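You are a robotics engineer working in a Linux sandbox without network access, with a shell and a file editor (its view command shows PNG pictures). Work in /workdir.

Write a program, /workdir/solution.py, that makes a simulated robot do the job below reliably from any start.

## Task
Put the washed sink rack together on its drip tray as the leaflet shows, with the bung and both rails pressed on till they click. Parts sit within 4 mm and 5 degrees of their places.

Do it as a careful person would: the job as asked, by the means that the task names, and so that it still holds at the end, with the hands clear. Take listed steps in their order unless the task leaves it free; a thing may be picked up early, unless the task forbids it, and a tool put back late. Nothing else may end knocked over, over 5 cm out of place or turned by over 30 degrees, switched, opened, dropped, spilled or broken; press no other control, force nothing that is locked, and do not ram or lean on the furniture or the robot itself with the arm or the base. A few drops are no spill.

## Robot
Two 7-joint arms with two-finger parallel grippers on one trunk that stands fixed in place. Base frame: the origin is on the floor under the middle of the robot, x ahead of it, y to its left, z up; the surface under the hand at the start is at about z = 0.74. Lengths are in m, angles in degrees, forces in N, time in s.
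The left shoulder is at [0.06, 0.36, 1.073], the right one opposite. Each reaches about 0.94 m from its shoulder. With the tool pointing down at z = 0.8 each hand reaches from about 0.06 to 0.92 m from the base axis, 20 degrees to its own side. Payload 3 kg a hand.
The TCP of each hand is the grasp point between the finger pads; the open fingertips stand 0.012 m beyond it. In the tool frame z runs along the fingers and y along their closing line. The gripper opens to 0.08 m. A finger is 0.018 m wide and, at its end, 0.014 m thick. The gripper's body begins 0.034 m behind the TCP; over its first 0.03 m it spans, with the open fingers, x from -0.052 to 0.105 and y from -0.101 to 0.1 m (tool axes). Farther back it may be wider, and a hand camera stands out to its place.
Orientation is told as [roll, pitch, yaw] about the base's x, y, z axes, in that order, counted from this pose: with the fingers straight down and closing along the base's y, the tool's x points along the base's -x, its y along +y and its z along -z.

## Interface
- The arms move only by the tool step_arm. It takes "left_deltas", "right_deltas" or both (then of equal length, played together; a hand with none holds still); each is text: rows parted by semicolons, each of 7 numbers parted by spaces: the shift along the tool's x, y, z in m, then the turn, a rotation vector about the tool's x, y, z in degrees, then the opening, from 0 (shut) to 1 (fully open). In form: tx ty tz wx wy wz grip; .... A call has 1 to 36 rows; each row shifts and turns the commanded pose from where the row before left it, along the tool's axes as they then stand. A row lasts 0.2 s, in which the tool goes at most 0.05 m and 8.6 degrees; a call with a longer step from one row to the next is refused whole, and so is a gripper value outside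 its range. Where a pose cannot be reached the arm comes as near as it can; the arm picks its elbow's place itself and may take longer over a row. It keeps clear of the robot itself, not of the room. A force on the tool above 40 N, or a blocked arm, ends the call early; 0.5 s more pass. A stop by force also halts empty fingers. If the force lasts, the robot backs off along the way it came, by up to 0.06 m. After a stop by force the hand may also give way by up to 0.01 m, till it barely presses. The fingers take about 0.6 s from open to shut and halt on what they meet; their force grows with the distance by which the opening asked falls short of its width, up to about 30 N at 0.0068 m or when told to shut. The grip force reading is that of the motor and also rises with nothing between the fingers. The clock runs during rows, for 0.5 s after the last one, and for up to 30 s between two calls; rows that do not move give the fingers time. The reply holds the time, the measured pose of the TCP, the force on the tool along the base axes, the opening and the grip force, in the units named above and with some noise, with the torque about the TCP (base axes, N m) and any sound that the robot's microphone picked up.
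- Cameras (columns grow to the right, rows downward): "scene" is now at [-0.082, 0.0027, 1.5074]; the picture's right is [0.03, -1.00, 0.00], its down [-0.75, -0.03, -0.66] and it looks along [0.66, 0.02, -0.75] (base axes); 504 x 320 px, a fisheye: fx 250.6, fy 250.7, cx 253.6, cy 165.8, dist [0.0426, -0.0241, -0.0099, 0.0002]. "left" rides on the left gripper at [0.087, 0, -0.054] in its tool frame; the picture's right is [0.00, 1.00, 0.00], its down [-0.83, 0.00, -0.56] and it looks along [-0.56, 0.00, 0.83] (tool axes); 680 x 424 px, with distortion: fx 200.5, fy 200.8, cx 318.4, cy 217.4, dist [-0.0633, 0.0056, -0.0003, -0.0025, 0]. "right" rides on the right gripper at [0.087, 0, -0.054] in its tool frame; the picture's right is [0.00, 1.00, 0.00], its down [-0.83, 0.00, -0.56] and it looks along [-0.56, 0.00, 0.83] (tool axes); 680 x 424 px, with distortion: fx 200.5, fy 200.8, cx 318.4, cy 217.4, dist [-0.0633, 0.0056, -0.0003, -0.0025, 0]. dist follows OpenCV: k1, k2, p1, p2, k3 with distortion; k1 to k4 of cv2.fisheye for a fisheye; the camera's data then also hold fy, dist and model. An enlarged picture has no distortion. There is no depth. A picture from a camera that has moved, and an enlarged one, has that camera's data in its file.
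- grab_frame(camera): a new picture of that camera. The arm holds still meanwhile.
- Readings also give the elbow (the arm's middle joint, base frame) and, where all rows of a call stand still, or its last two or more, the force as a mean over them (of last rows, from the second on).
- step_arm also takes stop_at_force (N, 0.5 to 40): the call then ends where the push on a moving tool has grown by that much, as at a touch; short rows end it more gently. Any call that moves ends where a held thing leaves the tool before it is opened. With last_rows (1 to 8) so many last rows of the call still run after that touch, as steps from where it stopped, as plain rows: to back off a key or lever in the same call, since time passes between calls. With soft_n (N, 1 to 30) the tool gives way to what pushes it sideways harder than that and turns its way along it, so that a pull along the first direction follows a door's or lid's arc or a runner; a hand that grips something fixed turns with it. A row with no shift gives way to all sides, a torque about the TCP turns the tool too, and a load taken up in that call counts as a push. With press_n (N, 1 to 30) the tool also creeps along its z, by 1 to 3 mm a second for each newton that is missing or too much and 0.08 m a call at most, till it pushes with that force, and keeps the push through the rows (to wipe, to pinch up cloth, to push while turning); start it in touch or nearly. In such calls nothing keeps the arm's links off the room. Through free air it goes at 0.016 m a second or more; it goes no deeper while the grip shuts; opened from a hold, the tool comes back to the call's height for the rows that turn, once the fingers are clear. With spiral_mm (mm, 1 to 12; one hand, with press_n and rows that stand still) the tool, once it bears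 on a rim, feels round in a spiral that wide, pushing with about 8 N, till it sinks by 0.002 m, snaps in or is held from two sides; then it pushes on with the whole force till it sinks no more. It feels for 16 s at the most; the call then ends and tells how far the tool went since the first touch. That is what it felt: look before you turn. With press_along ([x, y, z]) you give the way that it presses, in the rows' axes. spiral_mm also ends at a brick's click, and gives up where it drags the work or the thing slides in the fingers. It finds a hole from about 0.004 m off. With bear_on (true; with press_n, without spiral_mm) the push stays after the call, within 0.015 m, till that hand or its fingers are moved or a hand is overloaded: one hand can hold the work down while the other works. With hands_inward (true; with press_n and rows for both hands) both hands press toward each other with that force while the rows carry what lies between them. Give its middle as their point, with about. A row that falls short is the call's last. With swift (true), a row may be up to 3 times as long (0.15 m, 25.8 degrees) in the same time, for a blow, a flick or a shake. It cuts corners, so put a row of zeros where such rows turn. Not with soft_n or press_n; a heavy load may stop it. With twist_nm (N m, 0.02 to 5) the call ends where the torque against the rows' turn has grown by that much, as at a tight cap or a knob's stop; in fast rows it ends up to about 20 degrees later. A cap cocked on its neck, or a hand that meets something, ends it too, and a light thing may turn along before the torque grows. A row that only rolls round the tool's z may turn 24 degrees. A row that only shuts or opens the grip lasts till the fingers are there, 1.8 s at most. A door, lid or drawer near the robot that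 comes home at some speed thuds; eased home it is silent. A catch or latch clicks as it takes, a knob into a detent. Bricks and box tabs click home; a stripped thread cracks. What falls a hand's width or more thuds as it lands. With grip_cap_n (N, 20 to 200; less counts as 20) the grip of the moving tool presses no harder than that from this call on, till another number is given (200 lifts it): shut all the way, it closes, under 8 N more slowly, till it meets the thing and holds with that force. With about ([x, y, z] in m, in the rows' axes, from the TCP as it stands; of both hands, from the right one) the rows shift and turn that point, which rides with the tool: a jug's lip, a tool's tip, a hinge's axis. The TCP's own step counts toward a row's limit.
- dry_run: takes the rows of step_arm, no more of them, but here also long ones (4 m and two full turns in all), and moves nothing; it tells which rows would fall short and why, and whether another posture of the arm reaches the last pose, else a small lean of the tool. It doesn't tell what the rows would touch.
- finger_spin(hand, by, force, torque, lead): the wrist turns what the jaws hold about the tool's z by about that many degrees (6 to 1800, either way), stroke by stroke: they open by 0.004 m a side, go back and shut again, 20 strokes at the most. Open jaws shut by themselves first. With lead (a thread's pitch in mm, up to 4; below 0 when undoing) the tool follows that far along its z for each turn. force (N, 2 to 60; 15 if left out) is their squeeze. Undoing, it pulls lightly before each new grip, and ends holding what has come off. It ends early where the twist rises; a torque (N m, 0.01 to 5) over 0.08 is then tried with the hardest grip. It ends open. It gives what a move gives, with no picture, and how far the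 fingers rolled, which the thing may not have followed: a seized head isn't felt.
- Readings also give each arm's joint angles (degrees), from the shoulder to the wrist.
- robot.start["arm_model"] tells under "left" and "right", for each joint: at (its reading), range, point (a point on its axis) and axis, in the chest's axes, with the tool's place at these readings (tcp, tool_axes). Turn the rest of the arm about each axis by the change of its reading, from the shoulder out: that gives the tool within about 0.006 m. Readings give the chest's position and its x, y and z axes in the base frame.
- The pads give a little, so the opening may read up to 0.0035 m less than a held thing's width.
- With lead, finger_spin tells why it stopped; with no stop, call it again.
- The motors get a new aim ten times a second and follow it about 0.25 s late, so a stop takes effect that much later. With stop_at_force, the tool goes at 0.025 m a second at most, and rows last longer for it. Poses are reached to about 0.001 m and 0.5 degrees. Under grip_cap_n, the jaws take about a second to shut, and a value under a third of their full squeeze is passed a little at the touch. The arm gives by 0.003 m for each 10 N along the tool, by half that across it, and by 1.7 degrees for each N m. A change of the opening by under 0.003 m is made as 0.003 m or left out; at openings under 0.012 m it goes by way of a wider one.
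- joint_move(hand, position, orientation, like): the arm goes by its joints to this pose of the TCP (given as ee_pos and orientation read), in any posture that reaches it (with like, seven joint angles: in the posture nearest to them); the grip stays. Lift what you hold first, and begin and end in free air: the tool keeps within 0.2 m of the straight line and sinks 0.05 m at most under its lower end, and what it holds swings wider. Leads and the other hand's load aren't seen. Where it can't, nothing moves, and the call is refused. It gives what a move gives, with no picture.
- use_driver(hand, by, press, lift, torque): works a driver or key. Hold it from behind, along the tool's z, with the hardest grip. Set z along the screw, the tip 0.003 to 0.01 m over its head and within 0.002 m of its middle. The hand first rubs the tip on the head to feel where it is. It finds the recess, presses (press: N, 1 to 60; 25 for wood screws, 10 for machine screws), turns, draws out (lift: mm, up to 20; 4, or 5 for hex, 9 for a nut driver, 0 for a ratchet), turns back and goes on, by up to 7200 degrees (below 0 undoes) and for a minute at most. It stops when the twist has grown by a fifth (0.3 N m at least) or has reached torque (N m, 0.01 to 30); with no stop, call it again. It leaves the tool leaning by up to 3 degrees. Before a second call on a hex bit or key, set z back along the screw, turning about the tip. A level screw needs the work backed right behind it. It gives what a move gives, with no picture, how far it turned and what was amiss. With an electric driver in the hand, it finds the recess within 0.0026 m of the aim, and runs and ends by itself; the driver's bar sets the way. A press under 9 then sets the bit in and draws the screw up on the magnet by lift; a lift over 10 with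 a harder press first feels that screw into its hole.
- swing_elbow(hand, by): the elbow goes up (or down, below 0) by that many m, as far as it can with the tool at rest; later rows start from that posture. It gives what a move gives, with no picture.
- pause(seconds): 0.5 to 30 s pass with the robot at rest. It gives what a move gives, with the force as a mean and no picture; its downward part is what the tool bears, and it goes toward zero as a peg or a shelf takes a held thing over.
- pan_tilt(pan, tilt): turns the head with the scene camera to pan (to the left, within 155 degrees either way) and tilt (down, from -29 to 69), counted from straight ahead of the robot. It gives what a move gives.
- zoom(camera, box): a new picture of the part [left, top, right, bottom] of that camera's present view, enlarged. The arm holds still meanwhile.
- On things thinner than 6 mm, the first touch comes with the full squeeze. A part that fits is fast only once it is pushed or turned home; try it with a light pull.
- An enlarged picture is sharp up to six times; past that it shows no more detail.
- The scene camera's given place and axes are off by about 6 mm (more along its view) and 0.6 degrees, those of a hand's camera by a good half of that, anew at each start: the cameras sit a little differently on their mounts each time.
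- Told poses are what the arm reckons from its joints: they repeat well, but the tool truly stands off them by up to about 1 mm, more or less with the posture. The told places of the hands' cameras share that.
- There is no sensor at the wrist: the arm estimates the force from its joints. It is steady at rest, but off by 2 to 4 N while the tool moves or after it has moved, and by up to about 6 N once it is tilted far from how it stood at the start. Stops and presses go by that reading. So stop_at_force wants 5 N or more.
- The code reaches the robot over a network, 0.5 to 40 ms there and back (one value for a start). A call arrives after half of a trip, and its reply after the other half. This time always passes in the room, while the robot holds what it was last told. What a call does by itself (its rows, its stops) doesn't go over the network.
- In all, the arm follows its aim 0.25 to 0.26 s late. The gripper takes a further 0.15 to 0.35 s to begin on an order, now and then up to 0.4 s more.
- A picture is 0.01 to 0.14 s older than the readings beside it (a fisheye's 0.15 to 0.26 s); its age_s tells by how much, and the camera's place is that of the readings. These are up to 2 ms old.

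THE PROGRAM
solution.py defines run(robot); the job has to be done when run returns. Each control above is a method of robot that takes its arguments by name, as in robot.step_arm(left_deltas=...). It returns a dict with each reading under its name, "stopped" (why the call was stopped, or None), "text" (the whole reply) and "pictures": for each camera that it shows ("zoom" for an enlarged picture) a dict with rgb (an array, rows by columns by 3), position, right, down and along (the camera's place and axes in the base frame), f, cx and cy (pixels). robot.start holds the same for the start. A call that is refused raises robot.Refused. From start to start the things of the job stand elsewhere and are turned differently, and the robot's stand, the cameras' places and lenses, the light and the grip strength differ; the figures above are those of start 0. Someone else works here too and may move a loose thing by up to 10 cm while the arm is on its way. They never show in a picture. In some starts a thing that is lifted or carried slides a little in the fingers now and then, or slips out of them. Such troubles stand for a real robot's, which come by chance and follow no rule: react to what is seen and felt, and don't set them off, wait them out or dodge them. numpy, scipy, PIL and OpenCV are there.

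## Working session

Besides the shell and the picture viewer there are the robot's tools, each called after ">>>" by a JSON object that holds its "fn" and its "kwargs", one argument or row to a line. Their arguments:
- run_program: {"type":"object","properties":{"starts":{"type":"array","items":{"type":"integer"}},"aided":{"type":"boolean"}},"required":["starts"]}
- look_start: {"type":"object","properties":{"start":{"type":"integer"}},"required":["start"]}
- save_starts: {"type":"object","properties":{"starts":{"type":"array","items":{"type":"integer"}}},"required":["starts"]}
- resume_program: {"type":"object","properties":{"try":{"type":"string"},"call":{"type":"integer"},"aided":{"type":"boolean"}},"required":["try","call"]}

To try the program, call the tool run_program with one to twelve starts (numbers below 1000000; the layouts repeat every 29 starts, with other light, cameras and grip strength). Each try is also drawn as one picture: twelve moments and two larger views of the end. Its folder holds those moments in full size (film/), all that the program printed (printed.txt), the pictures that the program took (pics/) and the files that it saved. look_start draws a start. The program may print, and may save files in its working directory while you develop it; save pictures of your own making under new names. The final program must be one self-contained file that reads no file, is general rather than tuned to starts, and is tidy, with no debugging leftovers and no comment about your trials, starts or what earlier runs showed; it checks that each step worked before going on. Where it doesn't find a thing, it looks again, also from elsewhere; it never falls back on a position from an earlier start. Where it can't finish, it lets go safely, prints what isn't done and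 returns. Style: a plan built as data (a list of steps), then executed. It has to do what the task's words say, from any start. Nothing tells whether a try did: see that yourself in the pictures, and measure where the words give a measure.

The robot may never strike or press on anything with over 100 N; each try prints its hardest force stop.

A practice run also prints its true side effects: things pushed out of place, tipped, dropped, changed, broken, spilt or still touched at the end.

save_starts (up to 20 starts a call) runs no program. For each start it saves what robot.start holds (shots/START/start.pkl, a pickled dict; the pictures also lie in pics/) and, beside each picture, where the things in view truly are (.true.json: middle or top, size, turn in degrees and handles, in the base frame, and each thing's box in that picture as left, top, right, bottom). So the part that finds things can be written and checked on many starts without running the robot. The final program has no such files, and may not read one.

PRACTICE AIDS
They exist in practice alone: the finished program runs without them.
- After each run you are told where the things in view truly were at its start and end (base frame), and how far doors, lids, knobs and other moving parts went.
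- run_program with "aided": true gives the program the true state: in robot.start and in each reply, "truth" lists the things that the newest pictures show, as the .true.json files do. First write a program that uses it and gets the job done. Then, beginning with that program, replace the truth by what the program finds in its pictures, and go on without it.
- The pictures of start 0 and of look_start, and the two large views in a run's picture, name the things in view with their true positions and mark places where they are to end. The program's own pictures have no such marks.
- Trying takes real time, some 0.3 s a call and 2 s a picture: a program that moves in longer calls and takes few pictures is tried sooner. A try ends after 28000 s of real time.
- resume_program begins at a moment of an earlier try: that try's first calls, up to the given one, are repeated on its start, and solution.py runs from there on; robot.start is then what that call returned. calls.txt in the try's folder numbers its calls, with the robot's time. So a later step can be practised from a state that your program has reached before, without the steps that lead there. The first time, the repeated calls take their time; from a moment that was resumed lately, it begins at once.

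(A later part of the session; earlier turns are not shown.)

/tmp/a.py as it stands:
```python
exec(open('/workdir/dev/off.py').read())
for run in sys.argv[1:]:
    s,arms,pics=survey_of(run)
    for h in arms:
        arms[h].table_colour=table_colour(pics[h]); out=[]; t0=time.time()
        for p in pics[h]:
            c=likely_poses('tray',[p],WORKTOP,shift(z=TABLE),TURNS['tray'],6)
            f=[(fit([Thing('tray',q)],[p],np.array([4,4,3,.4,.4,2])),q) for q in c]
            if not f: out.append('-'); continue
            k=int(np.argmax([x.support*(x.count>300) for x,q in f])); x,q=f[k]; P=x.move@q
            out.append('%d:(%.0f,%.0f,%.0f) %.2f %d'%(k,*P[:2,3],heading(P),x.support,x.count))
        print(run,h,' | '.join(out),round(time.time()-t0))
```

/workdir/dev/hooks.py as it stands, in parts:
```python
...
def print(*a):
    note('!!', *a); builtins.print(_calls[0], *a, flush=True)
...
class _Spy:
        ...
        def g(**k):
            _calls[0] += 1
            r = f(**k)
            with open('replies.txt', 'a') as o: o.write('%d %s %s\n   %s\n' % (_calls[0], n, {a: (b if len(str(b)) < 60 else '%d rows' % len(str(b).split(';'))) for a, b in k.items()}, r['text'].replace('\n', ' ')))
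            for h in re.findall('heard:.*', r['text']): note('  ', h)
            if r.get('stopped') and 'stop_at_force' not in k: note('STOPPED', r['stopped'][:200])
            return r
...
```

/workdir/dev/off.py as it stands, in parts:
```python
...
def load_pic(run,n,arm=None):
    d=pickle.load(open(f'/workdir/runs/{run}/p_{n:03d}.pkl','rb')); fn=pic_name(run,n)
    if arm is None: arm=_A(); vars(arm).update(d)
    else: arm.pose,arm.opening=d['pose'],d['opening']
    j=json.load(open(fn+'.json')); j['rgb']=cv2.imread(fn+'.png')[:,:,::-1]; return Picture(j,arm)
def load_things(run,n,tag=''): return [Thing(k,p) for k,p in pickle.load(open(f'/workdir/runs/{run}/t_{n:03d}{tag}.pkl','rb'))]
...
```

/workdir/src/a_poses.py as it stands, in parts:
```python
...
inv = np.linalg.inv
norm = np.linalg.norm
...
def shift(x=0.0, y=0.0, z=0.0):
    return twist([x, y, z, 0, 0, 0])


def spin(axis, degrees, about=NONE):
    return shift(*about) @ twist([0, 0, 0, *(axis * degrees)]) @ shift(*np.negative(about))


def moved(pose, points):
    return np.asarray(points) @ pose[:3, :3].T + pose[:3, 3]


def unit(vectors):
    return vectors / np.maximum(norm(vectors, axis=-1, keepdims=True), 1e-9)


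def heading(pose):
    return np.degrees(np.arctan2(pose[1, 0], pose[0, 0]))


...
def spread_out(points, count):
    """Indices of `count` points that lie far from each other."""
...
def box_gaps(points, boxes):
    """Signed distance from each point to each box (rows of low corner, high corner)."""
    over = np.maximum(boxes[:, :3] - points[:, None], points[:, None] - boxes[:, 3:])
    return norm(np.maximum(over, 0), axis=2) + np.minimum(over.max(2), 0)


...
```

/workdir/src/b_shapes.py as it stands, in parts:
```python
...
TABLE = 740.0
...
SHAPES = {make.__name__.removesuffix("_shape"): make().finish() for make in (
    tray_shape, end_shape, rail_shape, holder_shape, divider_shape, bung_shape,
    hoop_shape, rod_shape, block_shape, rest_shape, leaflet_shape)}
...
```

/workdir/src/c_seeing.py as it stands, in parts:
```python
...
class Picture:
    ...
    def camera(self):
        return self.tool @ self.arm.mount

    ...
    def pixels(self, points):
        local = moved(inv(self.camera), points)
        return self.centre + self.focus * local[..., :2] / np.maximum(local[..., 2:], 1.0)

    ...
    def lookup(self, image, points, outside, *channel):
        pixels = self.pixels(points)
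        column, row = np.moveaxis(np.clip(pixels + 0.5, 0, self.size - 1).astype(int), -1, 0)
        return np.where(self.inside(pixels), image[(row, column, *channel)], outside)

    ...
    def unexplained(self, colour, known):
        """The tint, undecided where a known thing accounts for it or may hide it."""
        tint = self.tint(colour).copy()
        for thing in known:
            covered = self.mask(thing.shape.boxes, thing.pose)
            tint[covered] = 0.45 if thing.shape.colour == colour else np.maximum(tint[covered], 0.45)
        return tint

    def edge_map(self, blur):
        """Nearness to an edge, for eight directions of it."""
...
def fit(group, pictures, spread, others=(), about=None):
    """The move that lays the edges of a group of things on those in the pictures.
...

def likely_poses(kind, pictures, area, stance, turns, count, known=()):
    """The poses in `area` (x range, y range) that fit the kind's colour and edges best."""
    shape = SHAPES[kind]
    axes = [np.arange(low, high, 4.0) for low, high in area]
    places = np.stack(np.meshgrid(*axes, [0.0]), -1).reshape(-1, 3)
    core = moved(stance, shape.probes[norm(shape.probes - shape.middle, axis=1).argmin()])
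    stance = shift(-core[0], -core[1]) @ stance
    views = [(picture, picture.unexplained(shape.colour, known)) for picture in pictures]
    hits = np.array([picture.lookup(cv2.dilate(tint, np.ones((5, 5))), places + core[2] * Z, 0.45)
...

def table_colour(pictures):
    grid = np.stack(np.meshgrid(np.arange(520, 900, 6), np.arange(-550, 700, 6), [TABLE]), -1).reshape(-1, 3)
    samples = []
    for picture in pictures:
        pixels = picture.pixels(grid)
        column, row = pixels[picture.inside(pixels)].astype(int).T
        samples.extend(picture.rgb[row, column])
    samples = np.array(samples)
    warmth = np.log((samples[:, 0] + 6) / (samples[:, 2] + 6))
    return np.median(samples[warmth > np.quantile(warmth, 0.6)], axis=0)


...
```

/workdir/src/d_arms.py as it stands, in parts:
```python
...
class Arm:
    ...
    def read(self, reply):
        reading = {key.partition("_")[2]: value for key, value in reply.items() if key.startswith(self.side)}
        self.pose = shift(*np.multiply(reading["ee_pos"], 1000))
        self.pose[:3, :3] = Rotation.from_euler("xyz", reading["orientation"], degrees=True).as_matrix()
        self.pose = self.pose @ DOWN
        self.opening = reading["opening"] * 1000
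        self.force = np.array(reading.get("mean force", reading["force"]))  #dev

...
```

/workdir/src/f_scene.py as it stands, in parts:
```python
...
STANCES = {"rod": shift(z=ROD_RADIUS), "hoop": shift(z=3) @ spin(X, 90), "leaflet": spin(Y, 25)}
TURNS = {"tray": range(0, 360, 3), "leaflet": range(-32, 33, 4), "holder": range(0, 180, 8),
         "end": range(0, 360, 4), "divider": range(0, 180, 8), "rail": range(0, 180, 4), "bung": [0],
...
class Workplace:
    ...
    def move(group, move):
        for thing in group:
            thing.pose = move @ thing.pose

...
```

View /tmp/m.png

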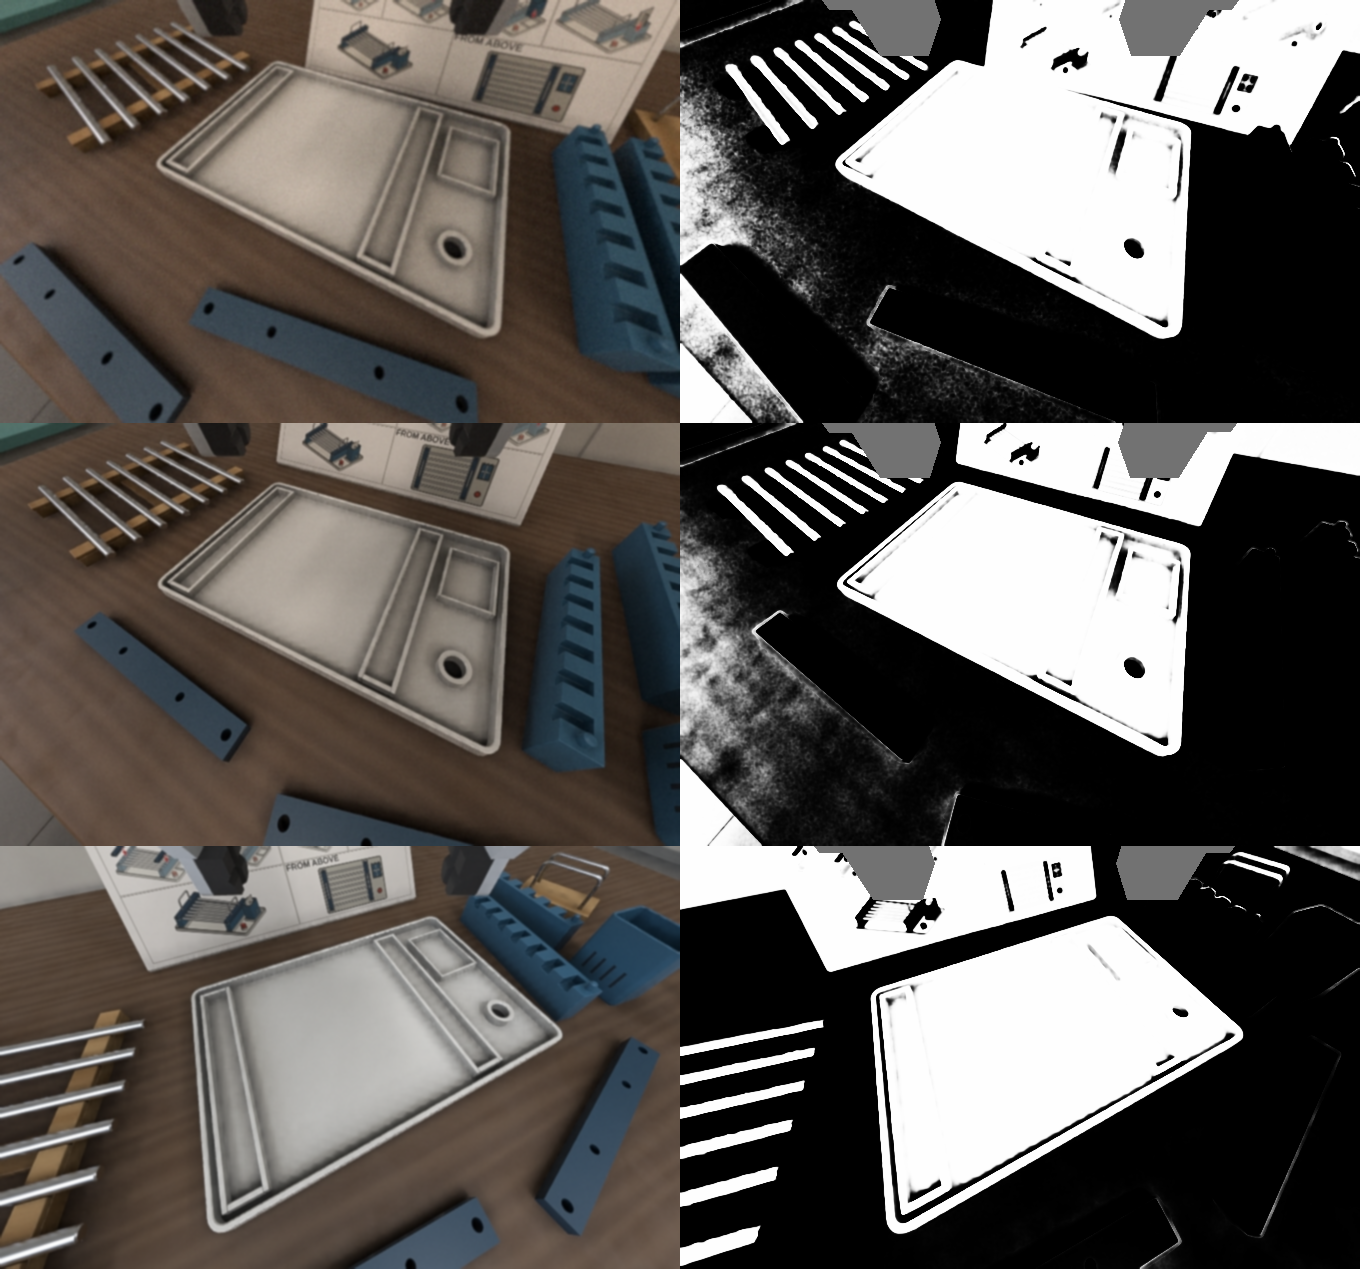

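```bash
cd /workdir; python3 - <<'E'
def sub(fn,a,b):
    s=open(fn).read(); assert s.count(a)==1,(fn,a,s.count(a)); open(fn,'w').write(s.replace(a,b))
f='/workdir/src/c_seeing.py'
s=open(f).read()
a=s.index('def likely_poses'); b=s.index('def table_colour')
s=s[:a]+'''def poses_by_colour(shape, pictures, area, stance, turns, known):
    """The poses in `area` (x range, y range) where the pictures show the shape's colour, with their scores."""
    size = norm(shape.high - shape.low)
    axes = [np.arange(low, high, 4.0 if size < 400 else 6.0) for low, high in area]
    places = np.stack(np.meshgrid(*axes, [0.0]), -1).reshape(-1, 3)
    core = moved(stance, shape.probes[norm(shape.probes - shape.middle, axis=1).argmin()])
    views = [(picture, picture.unexplained(shape.colour, known)) for picture in pictures]
    hits = np.array([picture.lookup(cv2.dilate(tint, np.ones((5, 5))), places + core[2] * Z, 0.45)
                     for picture, tint in views])
    places, hits = places[hits.max(0) > 0.6], hits.mean(0)[hits.max(0) > 0.6]

    def tint_at(spots):
        return np.mean([picture.lookup(tint, places[:, None] + spots, 0.45).mean(1) for picture, tint in views], axis=0)

    # A small thing has other colours round it.
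    circle = [spin(Z, turn)[:3, 0] * 0.7 * size + TABLE * Z for turn in range(0, 360, 45)]
    around = tint_at(circle) / 2 * (size < 300)
    order = np.argsort(around - hits)[:2500]
    places, around = places[order], around[order]
    poses = np.array([spin(Z, turn) @ shift(-core[0], -core[1]) @ stance for turn in turns])
    colour = np.array([tint_at(moved(pose, shape.probes)) for pose in poses]) - around
    turn_of, place_of = np.unravel_index(np.argsort(-colour.ravel())[:3000], colour.shape)
    poses = poses[turn_of]
    poses[:, :3, 3] += places[place_of]
    return poses, colour[turn_of, place_of]


def edge_scores(shape, poses, pictures):
    """For each pose, how near the shape's edges come to those in the pictures."""
    some = spread_out(shape.points, 90)
    rotate = poses[:, :3, :3].transpose(0, 2, 1)
    points, along = shape.points[some] @ rotate + poses[:, None, :3, 3], shape.tangents[some] @ rotate
    total, seen = 0, 1e-6
    for picture in pictures:
        sight = picture.camera[:3, 3] - points
        facing = np.max([((shape.faces[some, i] @ rotate) * sight).sum(2) for i in (0, 1)], axis=0) >= 0
        outline = points - unit(np.cross(along, sight)) * shape.radii[some, None]
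        way = picture.pixels(outline + along) - picture.pixels(outline)
        direction = np.round(np.arctan2(way[..., 1], way[..., 0]) * 8 / np.pi).astype(int) % 8
        blur = int(np.clip(2.2 * picture.focus / np.median(norm(sight, axis=2)), 2, 8))
        total = total + (facing * picture.lookup(picture.edge_map(blur), outline, 0.3, direction)).sum(1)
        seen = seen + facing.sum(1)
    return total / seen


def likely_poses(kind, pictures, area, stance, turns, count, known=()):
    """A few distinct poses that fit the kind's colour and edges best."""
    shape, chosen = SHAPES[kind], []
    poses, colour = poses_by_colour(shape, pictures, area, stance, turns, known)
    if len(poses):
        for pose in poses[np.argsort(-colour - edge_scores(shape, poses, pictures))]:
            if all(norm(moved(pose - other, shape.probes[:4]), axis=1).max() > 12 for other in chosen):
                chosen.append(pose)
                if len(chosen) == count:
                    break
    return chosen


'''+s[b:]
open(f,'w').write(s)
sub('/workdir/src/f_scene.py','"tray": range(0, 360, 3)','"tray": range(0, 360, 2)')
E
(python3 /tmp/a.py 018_start0 018_start8 014_start10 012_start1 > /tmp/p1.txt & python3 /tmp/a.py 012_start2 012_start8 012_start13 > /tmp/p2.txt; wait); cat /tmp/p1.txt /tmp/p2.txt
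```

```text
018_start0 right 1:(775,100,0) 0.70 1012 | 0:(775,100,0) 0.71 1012 | 4:(581,22,91) 0.18 665 | 2:(835,37,90) 0.35 864 | 1:(1010,-92,83) 0.21 725 | 0:(775,99,-0) 0.72 1012 14
018_start0 left 0:(776,97,0) 0.76 1012 | 2:(777,96,0) 0.86 1008 | 0:(972,42,-93) 0.28 567 | 0:(770,102,0) 0.80 1012 11
018_start8 right 5:(777,100,-0) 0.88 1012 | 3:(776,101,-0) 0.85 1012 | 2:(582,37,91) 0.29 605 | 3:(778,100,-0) 0.88 673 | 0:(875,37,-90) 0.40 286 | 4:(776,99,-0) 0.88 1012 20
018_start8 left 1:(776,96,-0) 0.75 1012 | 2:(779,98,-0) 0.77 1010 | 3:(775,96,-0) 0.80 500 | 2:(772,98,-0) 0.70 1012 14
014_start10 right 1:(776,96,-1) 0.86 1012 | 0:(778,98,-0) 0.83 1012 | 3:(581,55,89) 0.29 589 | 5:(778,97,-0) 0.85 682 | 3:(859,24,-97) 0.33 308 | 0:(774,97,-1) 0.88 1012 20
014_start10 left 0:(779,104,0) 0.76 1012 | 3:(774,104,0) 0.79 1012 | 3:(778,105,0) 0.81 527 | 2:(781,100,0) 0.73 1012 13
012_start1 left 1:(773,99,0) 0.86 1012 | 0:(773,101,0) 0.83 1012 | 1:(776,98,0) 0.87 516 | 1:(775,97,0) 0.87 1008 12
012_start1 right 2:(778,101,-0) 0.83 1012 | 2:(775,104,-0) 0.81 1012 | 5:(778,99,-0) 0.80 695 | 3:(518,62,82) 0.17 464 | 5:(955,3,-91) 0.31 476 | 1:(778,98,-0) 0.85 1012 16
012_start2 left 0:(775,100,-0) 0.83 1012 | 0:(775,99,-0) 0.79 1012 | 1:(775,100,-0) 0.85 522 | 4:(775,100,-0) 0.85 1010 10
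012_start2 right 5:(777,99,-0) 0.85 1012 | 4:(777,100,-0) 0.82 1012 | 0:(779,99,-0) 0.83 682 | 3:(585,58,89) 0.27 546 | 1:(950,33,-90) 0.36 341 | 4:(778,98,-0) 0.87 1012 15
012_start8 left 1:(776,96,-0) 0.75 1012 | 5:(772,98,-0) 0.72 1012 | 0:(775,96,-1) 0.78 504 | 3:(779,98,-0) 0.77 1010 15
012_start8 right 4:(777,101,-0) 0.88 1012 | 5:(776,101,-0) 0.85 1012 | 3:(778,100,0) 0.87 674 | 0:(583,36,90) 0.29 595 | 1:(865,24,-96) 0.20 306 | 2:(777,99,-0) 0.89 1012 22
012_start13 left 2:(778,100,-0) 0.82 1012 | 5:(776,97,-0) 0.79 1012 | 4:(776,101,-0) 0.86 530 | 1:(776,103,-0) 0.85 1012 14
012_start13 right 1:(773,97,-0) 0.89 1012 | 1:(776,98,-0) 0.85 1012 | 1:(772,97,0) 0.87 686 | 0:(597,20,98) 0.19 667 | 5:(961,20,-99) 0.18 391 | 2:(770,98,-0) 0.89 1012 17
```

```bash
cd /workdir; cat > /tmp/c.py <<'E'
exec(open('/workdir/dev/off.py').read())
run=sys.argv[1]
ns=[int(l.split()[0]) for l in open(f'runs/{run}/notes.txt') if ' rack ' in l][:int(sys.argv[2])]
for n in ns:
    pic=load_pic(run,n); T=load_things(run,n); tray=[t for t in T if t.kind=='tray'][0]
    inrack=[t for t in T if t is tray or (np.abs(moved(inv(tray.pose),t.middle)[:2])<(110,172)).all()]
    if pic.arm.opening<60: inrack=[t for t in inrack if t is tray or box_gaps(moved(inv(t.pose),[pic.tool[:3,3]+8*pic.tool[:3,2]]),t.shape.boxes).min()>6]
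    G=[t for t in inrack if t.kind!='rod']; spot=np.r_[pic.tool[:2,3],TABLE+20]; out=''
    for sp in ([1,1,0,0,0,.25],[1,1,.6,0,0,.25],[3,3,.6,0,0,.7]):
        f=fit(G,[pic],np.array(sp),T,shift(*spot)); P=f.move@tray.pose
        out+=' | %6.1f %6.1f %4.1f %5.2f s%.2f n%4d'%(P[0,3],P[1,3],P[2,3]-TABLE,heading(P),f.support,f.count)
    print(n,pic.arm.side[0],len(G),out)
E
(python3 /tmp/c.py 018_start0 30 > /tmp/p1.txt & python3 /tmp/c.py 018_start8 40 > /tmp/p2.txt; wait); cat /tmp/p1.txt /tmp/p2.txt
```

```text
33 r 1  |  772.0   99.5  0.0  1.62 s0.53 n 180 |  772.5   98.8  0.7  1.47 s0.67 n 178 |  772.8   98.5  0.8  1.34 s0.69 n 178
39 r 2  |  773.3  100.1  0.0  1.49 s0.49 n 170 |  773.5   99.4  0.5  1.46 s0.59 n 169 |  773.6   98.7  0.8  1.45 s0.63 n 167
50 r 2  |  773.7   97.4 -0.0  0.33 s0.61 n 557 |  772.8   98.3  1.1  0.48 s0.71 n 541 |  772.7   98.3  1.1  0.52 s0.72 n 542
55 r 3  |  775.0   96.1  0.0  0.27 s0.56 n 641 |  773.9   96.6  1.1  0.45 s0.71 n 629 |  773.7   96.6  1.2  0.49 s0.71 n 629
99 l 3  |  777.8   97.4  0.0 -0.16 s0.62 n 264 |  776.9   97.8  0.7 -0.06 s0.71 n 261 |  776.8   97.9  0.8 -0.02 s0.75 n 251
104 l 4  |  778.4   97.2  0.0 -0.19 s0.59 n 506 |  778.2   97.3  0.4 -0.26 s0.58 n 485 |  777.0   97.4  1.0 -0.51 s0.65 n 450
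115 l 4  |  776.4   98.4  0.0 -0.86 s0.50 n 139 |  776.2   98.3 -0.3 -0.85 s0.53 n 136 |  776.1   98.3 -0.3 -0.89 s0.53 n 141
120 l 4  |  776.3   98.5  0.0 -0.94 s0.55 n 156 |  776.5   98.5  0.3 -0.90 s0.59 n 155 |  776.7   98.4  0.4 -0.83 s0.58 n 158
130 l 4  |  776.9   98.4  0.0 -0.76 s0.83 n  87 |  776.7   98.5  0.3 -0.78 s0.89 n  82 |  777.2   98.4  0.3 -0.60 s0.89 n  84
135 l 4  |  777.1   98.1  0.0 -0.14 s0.83 n 120 |  776.8   98.1  0.3 -0.15 s0.88 n 119 |  776.6   98.2  0.4 -0.20 s0.90 n 119
145 l 4  |  776.9   98.0  0.0 -0.18 s0.85 n 115 |  776.8   98.0  0.3 -0.19 s0.89 n 115 |  776.5   98.1  0.3 -0.28 s0.90 n 115
150 l 4  |  776.4   98.0  0.0 -0.02 s0.70 n 183 |  776.2   98.0  0.3 -0.02 s0.75 n 181 |  775.6   98.1  0.4 -0.15 s0.76 n 180
160 l 4  |  776.5   97.8  0.0  0.11 s0.73 n 191 |  775.3   98.0  0.8 -0.09 s0.76 n 184 |  774.8   98.1  0.8 -0.26 s0.77 n 187
165 l 4  |  777.9   98.1  0.0  0.20 s0.58 n 281 |  774.8   98.3  0.6 -0.17 s0.68 n 297 |  774.4   98.3  0.6 -0.33 s0.70 n 300
176 l 4  |  776.8   98.0  0.0  0.17 s0.63 n 240 |  775.0   98.1  1.0 -0.10 s0.71 n 224 |  774.5   98.2  0.9 -0.28 s0.73 n 221
181 l 4  |  776.8   98.0  0.0  0.11 s0.69 n 307 |  776.8   98.0 -0.0  0.11 s0.69 n 307 |  774.3   98.0  1.0 -0.22 s0.75 n 296
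191 l 4  |  776.9   98.2  0.0  0.18 s0.67 n 313 |  776.9   98.3 -0.1  0.16 s0.68 n 312 |  774.0   98.3  1.0 -0.14 s0.74 n 307
196 l 4  |  777.0   98.1  0.0  0.10 s0.59 n 377 |  777.1   98.1 -0.0  0.10 s0.59 n 377 |  774.6   98.0  0.7 -0.23 s0.64 n 369
206 l 4  |  777.7   98.1  0.0  0.17 s0.54 n 371 |  776.2   98.1  0.4  0.05 s0.59 n 366 |  774.0   98.1  1.1 -0.14 s0.69 n 358
211 l 4  |  777.4   98.2  0.0  0.30 s0.53 n 438 |  776.2   98.2  0.5  0.20 s0.55 n 434 |  775.5   98.1  0.7  0.10 s0.59 n 430
230 l 4  |  775.8   97.2  0.0  0.14 s0.44 n 227 |  773.9   97.1  1.2 -0.19 s0.58 n 222 |  773.4   97.0  1.3 -0.34 s0.62 n 224
237 l 4  |  775.4   97.6  0.0  0.27 s0.42 n 221 |  774.2   97.5  0.9 -0.03 s0.51 n 198 |  773.4   97.2  0.9 -0.38 s0.64 n 197
243 l 5  |  777.9   97.2  0.0  0.39 s0.47 n 404 |  776.7   97.3  0.9  0.31 s0.60 n 399 |  776.6   97.3  0.9  0.25 s0.60 n 399
254 l 5  |  774.5   95.0  0.0  0.37 s0.67 n 466 |  774.5   95.3  0.3  0.35 s0.69 n 474 |  774.5   95.2  0.3  0.33 s0.70 n 474
261 l 5  |  774.6   94.9  0.0  0.38 s0.67 n 466 |  774.6   95.1  0.3  0.36 s0.69 n 463 |  774.6   95.1  0.4  0.34 s0.71 n 462
268 l 5  |  774.4   94.8  0.0  0.39 s0.67 n 475 |  774.4   94.9  0.3  0.37 s0.68 n 475 |  774.3   94.9  0.3  0.36 s0.68 n 475
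275 l 5  |  774.6   94.9  0.0  0.36 s0.67 n 474 |  774.6   95.1  0.2  0.34 s0.69 n 473 |  774.5   95.1  0.3  0.35 s0.69 n 473
282 l 5  |  774.5   94.7  0.0  0.35 s0.69 n 473 |  774.5   94.8  0.3  0.34 s0.71 n 470 |  774.4   94.9  0.3  0.35 s0.72 n 467
303 l 5  |  774.6   95.1  0.0  0.38 s0.71 n 463 |  774.6   95.2  0.2  0.37 s0.72 n 461 |  774.5   95.3  0.2  0.37 s0.73 n 460
310 l 5  |  774.5   95.0  0.0  0.40 s0.72 n 457 |  774.5   95.1  0.2  0.40 s0.74 n 450 |  774.4   95.2  0.3  0.41 s0.75 n 450
48 r 1  |  774.1  100.4  0.0  0.42 s0.62 n 178 |  774.4   99.9  0.5  0.31 s0.80 n 176 |  774.1   99.9  0.5  0.41 s0.81 n 176
54 r 2  |  775.2  100.3  0.0  0.25 s0.77 n 175 |  775.3   99.9  0.4  0.24 s0.82 n 174 |  775.4   99.9  0.4  0.20 s0.82 n 174
64 r 2  |  775.5   99.9  0.0  0.11 s0.66 n 481 |  775.1  100.4  0.5  0.21 s0.76 n 470 |  775.0  100.4  0.5  0.24 s0.77 n 469
69 r 2  |  775.7  100.1  0.0  0.20 s0.68 n 403 |  775.3  100.4  0.4  0.26 s0.76 n 398 |  775.2  100.5  0.4  0.29 s0.76 n 397
97 l 3  |  776.6  100.5  0.0  0.28 s0.70 n 271 |  776.6  100.4 -0.1  0.29 s0.71 n 288 |  776.6  100.4 -0.1  0.29 s0.71 n 288
102 l 4  |  776.1  100.9  0.0  0.25 s0.76 n 452 |  776.2  100.9 -0.1  0.22 s0.76 n 454 |  776.2  100.9 -0.1  0.22 s0.76 n 453
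112 l 4  |  775.6   99.3  0.0  0.13 s0.67 n 166 |  775.6   99.2 -0.2  0.15 s0.68 n 167 |  775.5   99.2 -0.2  0.11 s0.68 n 167
118 l 4  |  774.1   99.6  0.0 -0.06 s0.75 n 201 |  774.1   99.6 -0.0 -0.06 s0.77 n 202 |  774.0   99.7 -0.0 -0.11 s0.74 n 202
128 l 4  |  774.8   99.1  0.0  0.13 s0.79 n  93 |  774.8   99.2  0.3  0.14 s0.84 n  95 |  774.7   99.2  0.3  0.09 s0.85 n  95
133 l 4  |  774.8   99.3  0.0  0.30 s0.76 n 146 |  774.6   99.3  0.2  0.29 s0.79 n 147 |  774.3   99.4  0.3  0.22 s0.81 n 147
143 l 4  |  775.2   99.3  0.0  0.44 s0.81 n 125 |  775.0   99.3  0.2  0.43 s0.84 n 124 |  774.8   99.4  0.3  0.34 s0.85 n 123
148 l 4  |  773.7   99.2  0.0  0.50 s0.83 n 228 |  773.5   99.3  0.2  0.47 s0.84 n 228 |  773.3   99.3  0.2  0.40 s0.85 n 228
160 l 4  |  773.8   99.4  0.0  0.42 s0.81 n 195 |  773.9   99.4  0.3  0.49 s0.84 n 195 |  773.9   99.4  0.3  0.48 s0.85 n 194
165 l 4  |  773.6   99.6  0.0  0.45 s0.72 n 365 |  773.6   99.6  0.3  0.49 s0.79 n 367 |  773.6   99.6  0.3  0.49 s0.80 n 367
177 l 4  |  769.2   99.3  0.0  0.55 s0.50 n 219 |  773.3   99.4  0.3  0.44 s0.75 n 280 |  773.4   99.4  0.3  0.44 s0.75 n 282
183 l 4  |  770.6   99.2  0.0  0.66 s0.73 n 345 |  770.6   99.2  0.5  0.70 s0.81 n 345 |  770.7   99.2  0.5  0.68 s0.82 n 346
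194 l 4  |  766.3   99.2  0.0  0.70 s0.50 n 310 |  770.0   99.3  0.5  0.65 s0.73 n 335 |  770.2   99.3  0.4  0.64 s0.75 n 335
199 l 4  |  768.8   99.4  0.0  0.95 s0.59 n 409 |  768.0   99.4  0.8  0.94 s0.72 n 404 |  768.1   99.4  0.7  0.94 s0.73 n 405
211 l 4  |  764.0   99.3  0.0  1.01 s0.46 n 385 |  767.9   99.3  0.6  0.95 s0.75 n 405 |  768.1   99.3  0.6  0.96 s0.76 n 405
216 l 4  |  766.1   99.2  0.0  1.24 s0.62 n 510 |  765.8   99.2  0.6  1.26 s0.71 n 510 |  766.0   99.2  0.6  1.27 s0.71 n 509
239 l 4  |  766.1  100.6  0.0  1.04 s0.69 n 286 |  766.0  100.7  0.1  1.05 s0.69 n 291 |  765.9  100.7  0.1  0.98 s0.69 n 270
245 l 5  |  766.5   99.8  0.0  1.14 s0.70 n 454 |  766.5   99.8 -0.2  1.13 s0.71 n 446 |  766.5   99.8 -0.2  1.12 s0.72 n 446
256 l 5  |  765.0   99.9  0.0  1.24 s0.68 n 615 |  764.9   99.7 -0.3  1.23 s0.72 n 615 |  764.9   99.7 -0.3  1.24 s0.73 n 615
262 l 6  |  766.2   99.0  0.0  1.26 s0.77 n 643 |  766.2   98.9 -0.2  1.26 s0.78 n 648 |  766.2   98.9 -0.2  1.26 s0.78 n 648
275 r 6  |  767.2  100.2  0.0  1.20 s0.80 n 304 |  767.1  100.2  0.1  1.20 s0.80 n 304 |  766.9  100.3  0.2  1.24 s0.81 n 303
281 r 7  |  767.8  100.4  0.0  1.15 s0.83 n 401 |  767.6  100.4  0.2  1.18 s0.85 n 401 |  767.4  100.4  0.3  1.21 s0.86 n 401
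293 l 6  |  769.2   99.6  0.0  1.58 s0.55 n 174 |  769.0   99.7  0.4  1.58 s0.59 n 174 |  769.3   99.7  0.5  1.74 s0.63 n 174
300 l 6  |  769.4   99.6  0.0  1.59 s0.55 n 183 |  769.2   99.7  0.4  1.57 s0.58 n 183 |  769.5   99.7  0.4  1.70 s0.62 n 182
305 l 7  |  769.2   99.2  0.0  1.27 s0.64 n 238 |  769.3   99.2 -0.2  1.27 s0.65 n 238 |  769.1   99.2 -0.2  1.24 s0.65 n 238
317 r 7  |  767.3  100.2  0.0  1.13 s0.77 n 294 |  767.2  100.3  0.1  1.14 s0.78 n 294 |  766.8  100.3  0.3  1.22 s0.78 n 293
322 r 8  |  767.2  100.2  0.0  1.23 s0.79 n 401 |  767.1  100.2  0.1  1.24 s0.80 n 401 |  766.8  100.2  0.2  1.32 s0.82 n 400
333 r 8  |  766.1  100.0  0.0  1.39 s0.74 n 241 |  766.1   99.8  0.4  1.39 s0.81 n 241 |  766.1   99.8  0.4  1.42 s0.81 n 241
338 r 9  |  766.2   99.8  0.0  1.32 s0.78 n 293 |  766.1   99.7  0.2  1.33 s0.78 n 294 |  766.1   99.7  0.2  1.34 s0.79 n 289
348 r 9  |  766.6  100.1  0.0  1.34 s0.65 n 543 |  766.5  100.1  0.1  1.35 s0.65 n 537 |  766.4  100.0  0.2  1.37 s0.66 n 537
353 r 10  |  766.2  100.4  0.0  1.36 s0.60 n 485 |  765.9  100.3  0.5  1.38 s0.68 n 487 |  765.8  100.3  0.6  1.43 s0.68 n 483
```

```bash
cd /workdir; cat > solution.py <<'E'
def brief(r,h):
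    t=r['text']; tail=t[t.index('head pan, tilt'):].split('\n',1)[1:] if 'head pan' in t else ''
    print(r['t'],[round(v*1000,1) for v in r[h+'_ee_pos']],r[h+'_orientation'],r.get(h+'_mean force',r[h+'_force']),r[h+'_opening'],str(tail)[:600],r.get('stopped'))
    return r
def run(robot):
    brief(robot.start,'left')
    brief(robot.step_arm(left_deltas='0 0 0 0 0 0 0;0 0 0 0 0 0 0',press_n=10,spiral_mm=5),'left')
    brief(robot.step_arm(left_deltas='0 0 0 0 0 0 0;0 0 0 0 0 0 0'),'left')
E
grep -A1 "^257 " runs/018_start0/replies.txt | cut -c1-1500; grep -B3 -A1 "does not get" runs/018_start0/notes.txt | cut -c1-150
```

```text
257 step_arm {'left_deltas': '11 rows', 'stop_at_force': 11}
   t: 644.2 left_ee_pos: [0.7681, 0.0149, 0.8218] left_orientation: [0.1, 0.0, 0.3] left_force: [-0.8, 0.9, 2.0] left_moment: [-0.01, -0.12, 0.13] left_opening: 0.0233 left_grip_force: 30.2 left_joint angles: [48.7, 75.6, -50.3, 50.0, 51.6, 71.7, 10.6] left_elbow: [0.318, 0.1621, 1.1008] right_ee_pos: [0.4789, -0.4698, 1.0197] right_orientation: [0.3, 0.5, -0.3] right_force: [0.5, 0.7, 1.7] right_moment: [-0.04, 0.01, -0.26] right_opening: 0.0279 right_grip_force: 0.1 right_joint angles: [3.0, -16.4, -17.5, 143.7, -5.9, 52.6, -9.8] right_elbow: [0.0481, -0.3848, 1.3979] left joints allow a turn about the tool's z of: [230.0, -110.0] chest position: [0.0002, 0.0, 1.0731] chest axes: [[1.0, 0.0, 0.0], [0.0, 1.0, 0.0], [0.0, 0.0, 1.0]] head pan, tilt: [1.9, 48.8] stopped in row 7 (left hand): the force on the tool changed by as much as was asked; the commanded pose now lies on the row's line, as far along as the tool got
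634 RETRY
635 !! left hoop: the hoop relay does not go in
638 in hand [-0.6  0.1 -0.2 -0.3 -0.3 -0.1] 0.81 89
641 !! left hoop: the right arm does not get where it should
645 in hand [ 0.7  0.3  0.3 -0.9  0.7  0.4] 0.79 90
648 !! left hoop: the right arm does not get where it should
648 !! Traceback (most recent call last):
```

>>> {"fn": "resume_program", "kwargs": {
  "try": "018_start0",
  "call": 257
}}

```text
start 0: the program ran to its end; ended at 650 s after 2 calls; force stops 0; side effects: sr rail1 is still touched; picture: runs/019_start0/film.png
truly, at the start (base frame, m): rack end middle [0.783, -0.142, 0.77], turned -88.0 degrees; rack end middle [0.785, -0.186, 0.77], turned 90.0 degrees; rack rod middle [0.691, 0.464, 0.759], turned 166.0 degrees; rack rod middle [0.722, 0.456, 0.759], turned 166.0 degrees; rack rod middle [0.753, 0.448, 0.759], turned 166.0 degrees; rack rod middle [0.784, 0.44, 0.759], turned 166.0 degrees; rack rod middle [0.815, 0.432, 0.759], turned 166.0 degrees; rack rod middle [0.846, 0.424, 0.759], turned 166.0 degrees; rack rod middle [0.877, 0.416, 0.759], turned 166.0 degrees; plate hoop middle [0.936, -0.243, 0.778], turned -83.0 degrees; plate hoop middle [0.941, -0.283, 0.778], turned -83.0 degrees; chopstick holder middle [0.743, -0.258, 0.785], turned -93.0 degrees; cross divider middle [0.717, -0.366, 0.792], turned -99.0 degrees; drain bung middle [0.589, -0.198, 0.752], turned -76.0 degrees; clamp rail middle [0.546, 0.204, 0.747], turned -3.0 degrees; clamp rail middle [0.608, 0.033, 0.747], turned 9.0 degrees
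truly, at the end (base frame, m): rack end middle [0.774, 0.245, 0.774], turned 90.0 degrees; rack end middle [0.776, 0.016, 0.774], turned -90.0 degrees; rack rod middle [0.852, 0.131, 0.788], turned 1.0 degrees; rack rod middle [0.826, 0.13, 0.788], turned 0.0 degrees; rack rod middle [0.801, 0.13, 0.788], turned 1.0 degrees; rack rod middle [0.775, 0.13, 0.788], turned 1.0 degrees; rack rod middle [0.749, 0.13, 0.788], turned 0.0 degrees; rack rod middle [0.722, 0.13, 0.788], turned 0.0 degrees; rack rod middle [0.697, 0.13, 0.788], turned 0.0 degrees; plate hoop middle [0.936, -0.243, 0.778], turned -83.0 degrees; plate hoop middle [0.941, -0.283, 0.778], turned -83.0 degrees; chopstick holder middle [0.563, -0.369, 0.785], turned -94.0 degrees; cross divider middle [0.717, -0.366, 0.792], turned -99.0 degrees; drain bung middle [0.716, -0.042, 0.76], turned -45.0 degrees; clamp rail middle [0.774, 0.245, 0.801], turned 90.0 degrees; clamp rail middle [0.776, 0.016, 0.803], turned 90.0 degrees
644.2 [768.2, 15.1, 821.8] [0.1, 0.0, 0.3] [-0.8, 0.9, 2.0] 0.0233 ["stopped in row 7 (left hand): the force on the tool changed by as much as was asked; the commanded pose now lies on the row's line, as far along as the tool got"] stopped in row 7 (left hand): the force on the tool changed by as much as was asked; the commanded pose now lies on the row's line, as far along as the tool got
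649.0 [765.3, 15.9, 813.2] [0.1, 0.3, 0.3] [-1.25, 1.73, 7.63] 0.0233 ['stopped in row 2 (left hand): it sank and bears again, or is held from two sides; the commanded pose is now the measured one'] stopped in row 2 (left hand): it sank and bears again, or is held from two sides; the commanded pose is now the measured one
649.9 [765.3, 15.9, 813.2] [0.1, 0.3, 0.3] [0.67, 0.66, 3.16] 0.0233 [] None
```

```bash
cd /workdir; cat > dev/stat.py <<'E'
import sys,re,collections,numpy as np
S=collections.defaultdict(list)
for run in sys.argv[1:]:
    kind=None
    for l in open(f'{run}/notes.txt'):
        w=l.split()
        if len(w)<2: continue
        if w[1]=='take': kind=w[2]
        nums=[float(x) for x in re.findall(r'-?\d+\.?\d*',l)]
        if w[1]=='sees' and nums[-2]>60: S['sees '+w[2]].append((nums[-3],nums[-1],run[5:]+':'+w[0]))
        if w[1] in('before','in','after','rack','base'): S[w[1]+' '+str(kind)].append((nums[-2],nums[-1],run[5:]+':'+w[0]))
for k in sorted(S):
    v=sorted(S[k]); print('%-15s n%3d med %.2f second-min %.2f | '%(k,len(v),np.median([x[0] for x in v]),min(x[1] for x in v)),'  '.join('%.2f/%g@%s'%x for x in v[:3]))
E
python3 dev/stat.py runs/018_start8 | grep sees; grep -n "LOST\|RETRY\|!!\|again" runs/018_start8/notes.txt; grep -A8 "^211 \|^213 " runs/018_start0/notes.txt | grep "^213"
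```

```text
sees block      n 11 med 0.70 second-min 0.63 |  0.57/0.89@018_start8:285  0.60/0.88@018_start8:218  0.60/0.95@018_start8:231
sees bung       n  1 med 0.61 second-min 1.00 |  0.61/1@018_start8:39
sees divider    n  8 med 0.68 second-min 0.38 |  0.50/0.86@018_start8:285  0.62/0.38@018_start8:72  0.62/0.58@018_start8:39
sees end        n  8 med 0.84 second-min 0.99 |  0.79/1@018_start8:25  0.79/1@018_start8:39  0.81/1@018_start8:56
sees holder     n  3 med 0.58 second-min 1.00 |  0.56/1@018_start8:324  0.58/1@018_start8:25  0.67/1@018_start8:72
sees rail       n 11 med 0.82 second-min 0.67 |  0.77/1@018_start8:247  0.78/1@018_start8:218  0.78/1@018_start8:231
sees rest       n  8 med 0.51 second-min 0.83 |  0.43/0.97@018_start8:89  0.48/0.99@018_start8:104  0.49/0.99@018_start8:120
sees tray       n 12 med 0.67 second-min 0.71 |  0.42/0.92@018_start8:247  0.54/0.83@018_start8:218  0.54/0.95@018_start8:285
182:220 LOST rail [607.5 -41.8 740. ]
183:227 again rail [ 0.3 -0.2 -0.9 -0.  -0.   0.5] 0.1 0.0 600
236:297 RETRY
279:355 !! real 688 placed 16
213   sees tray 0.75 [-0.3 -0.2  0.1] 0.49 1615 0.92
213   sees rail 1.0 [-0.1  0.1 -0. ] 0.84 244 1.0
213   sees rail 1.0 [-0.2  0.3 -0. ] 0.88 228 1.0
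```

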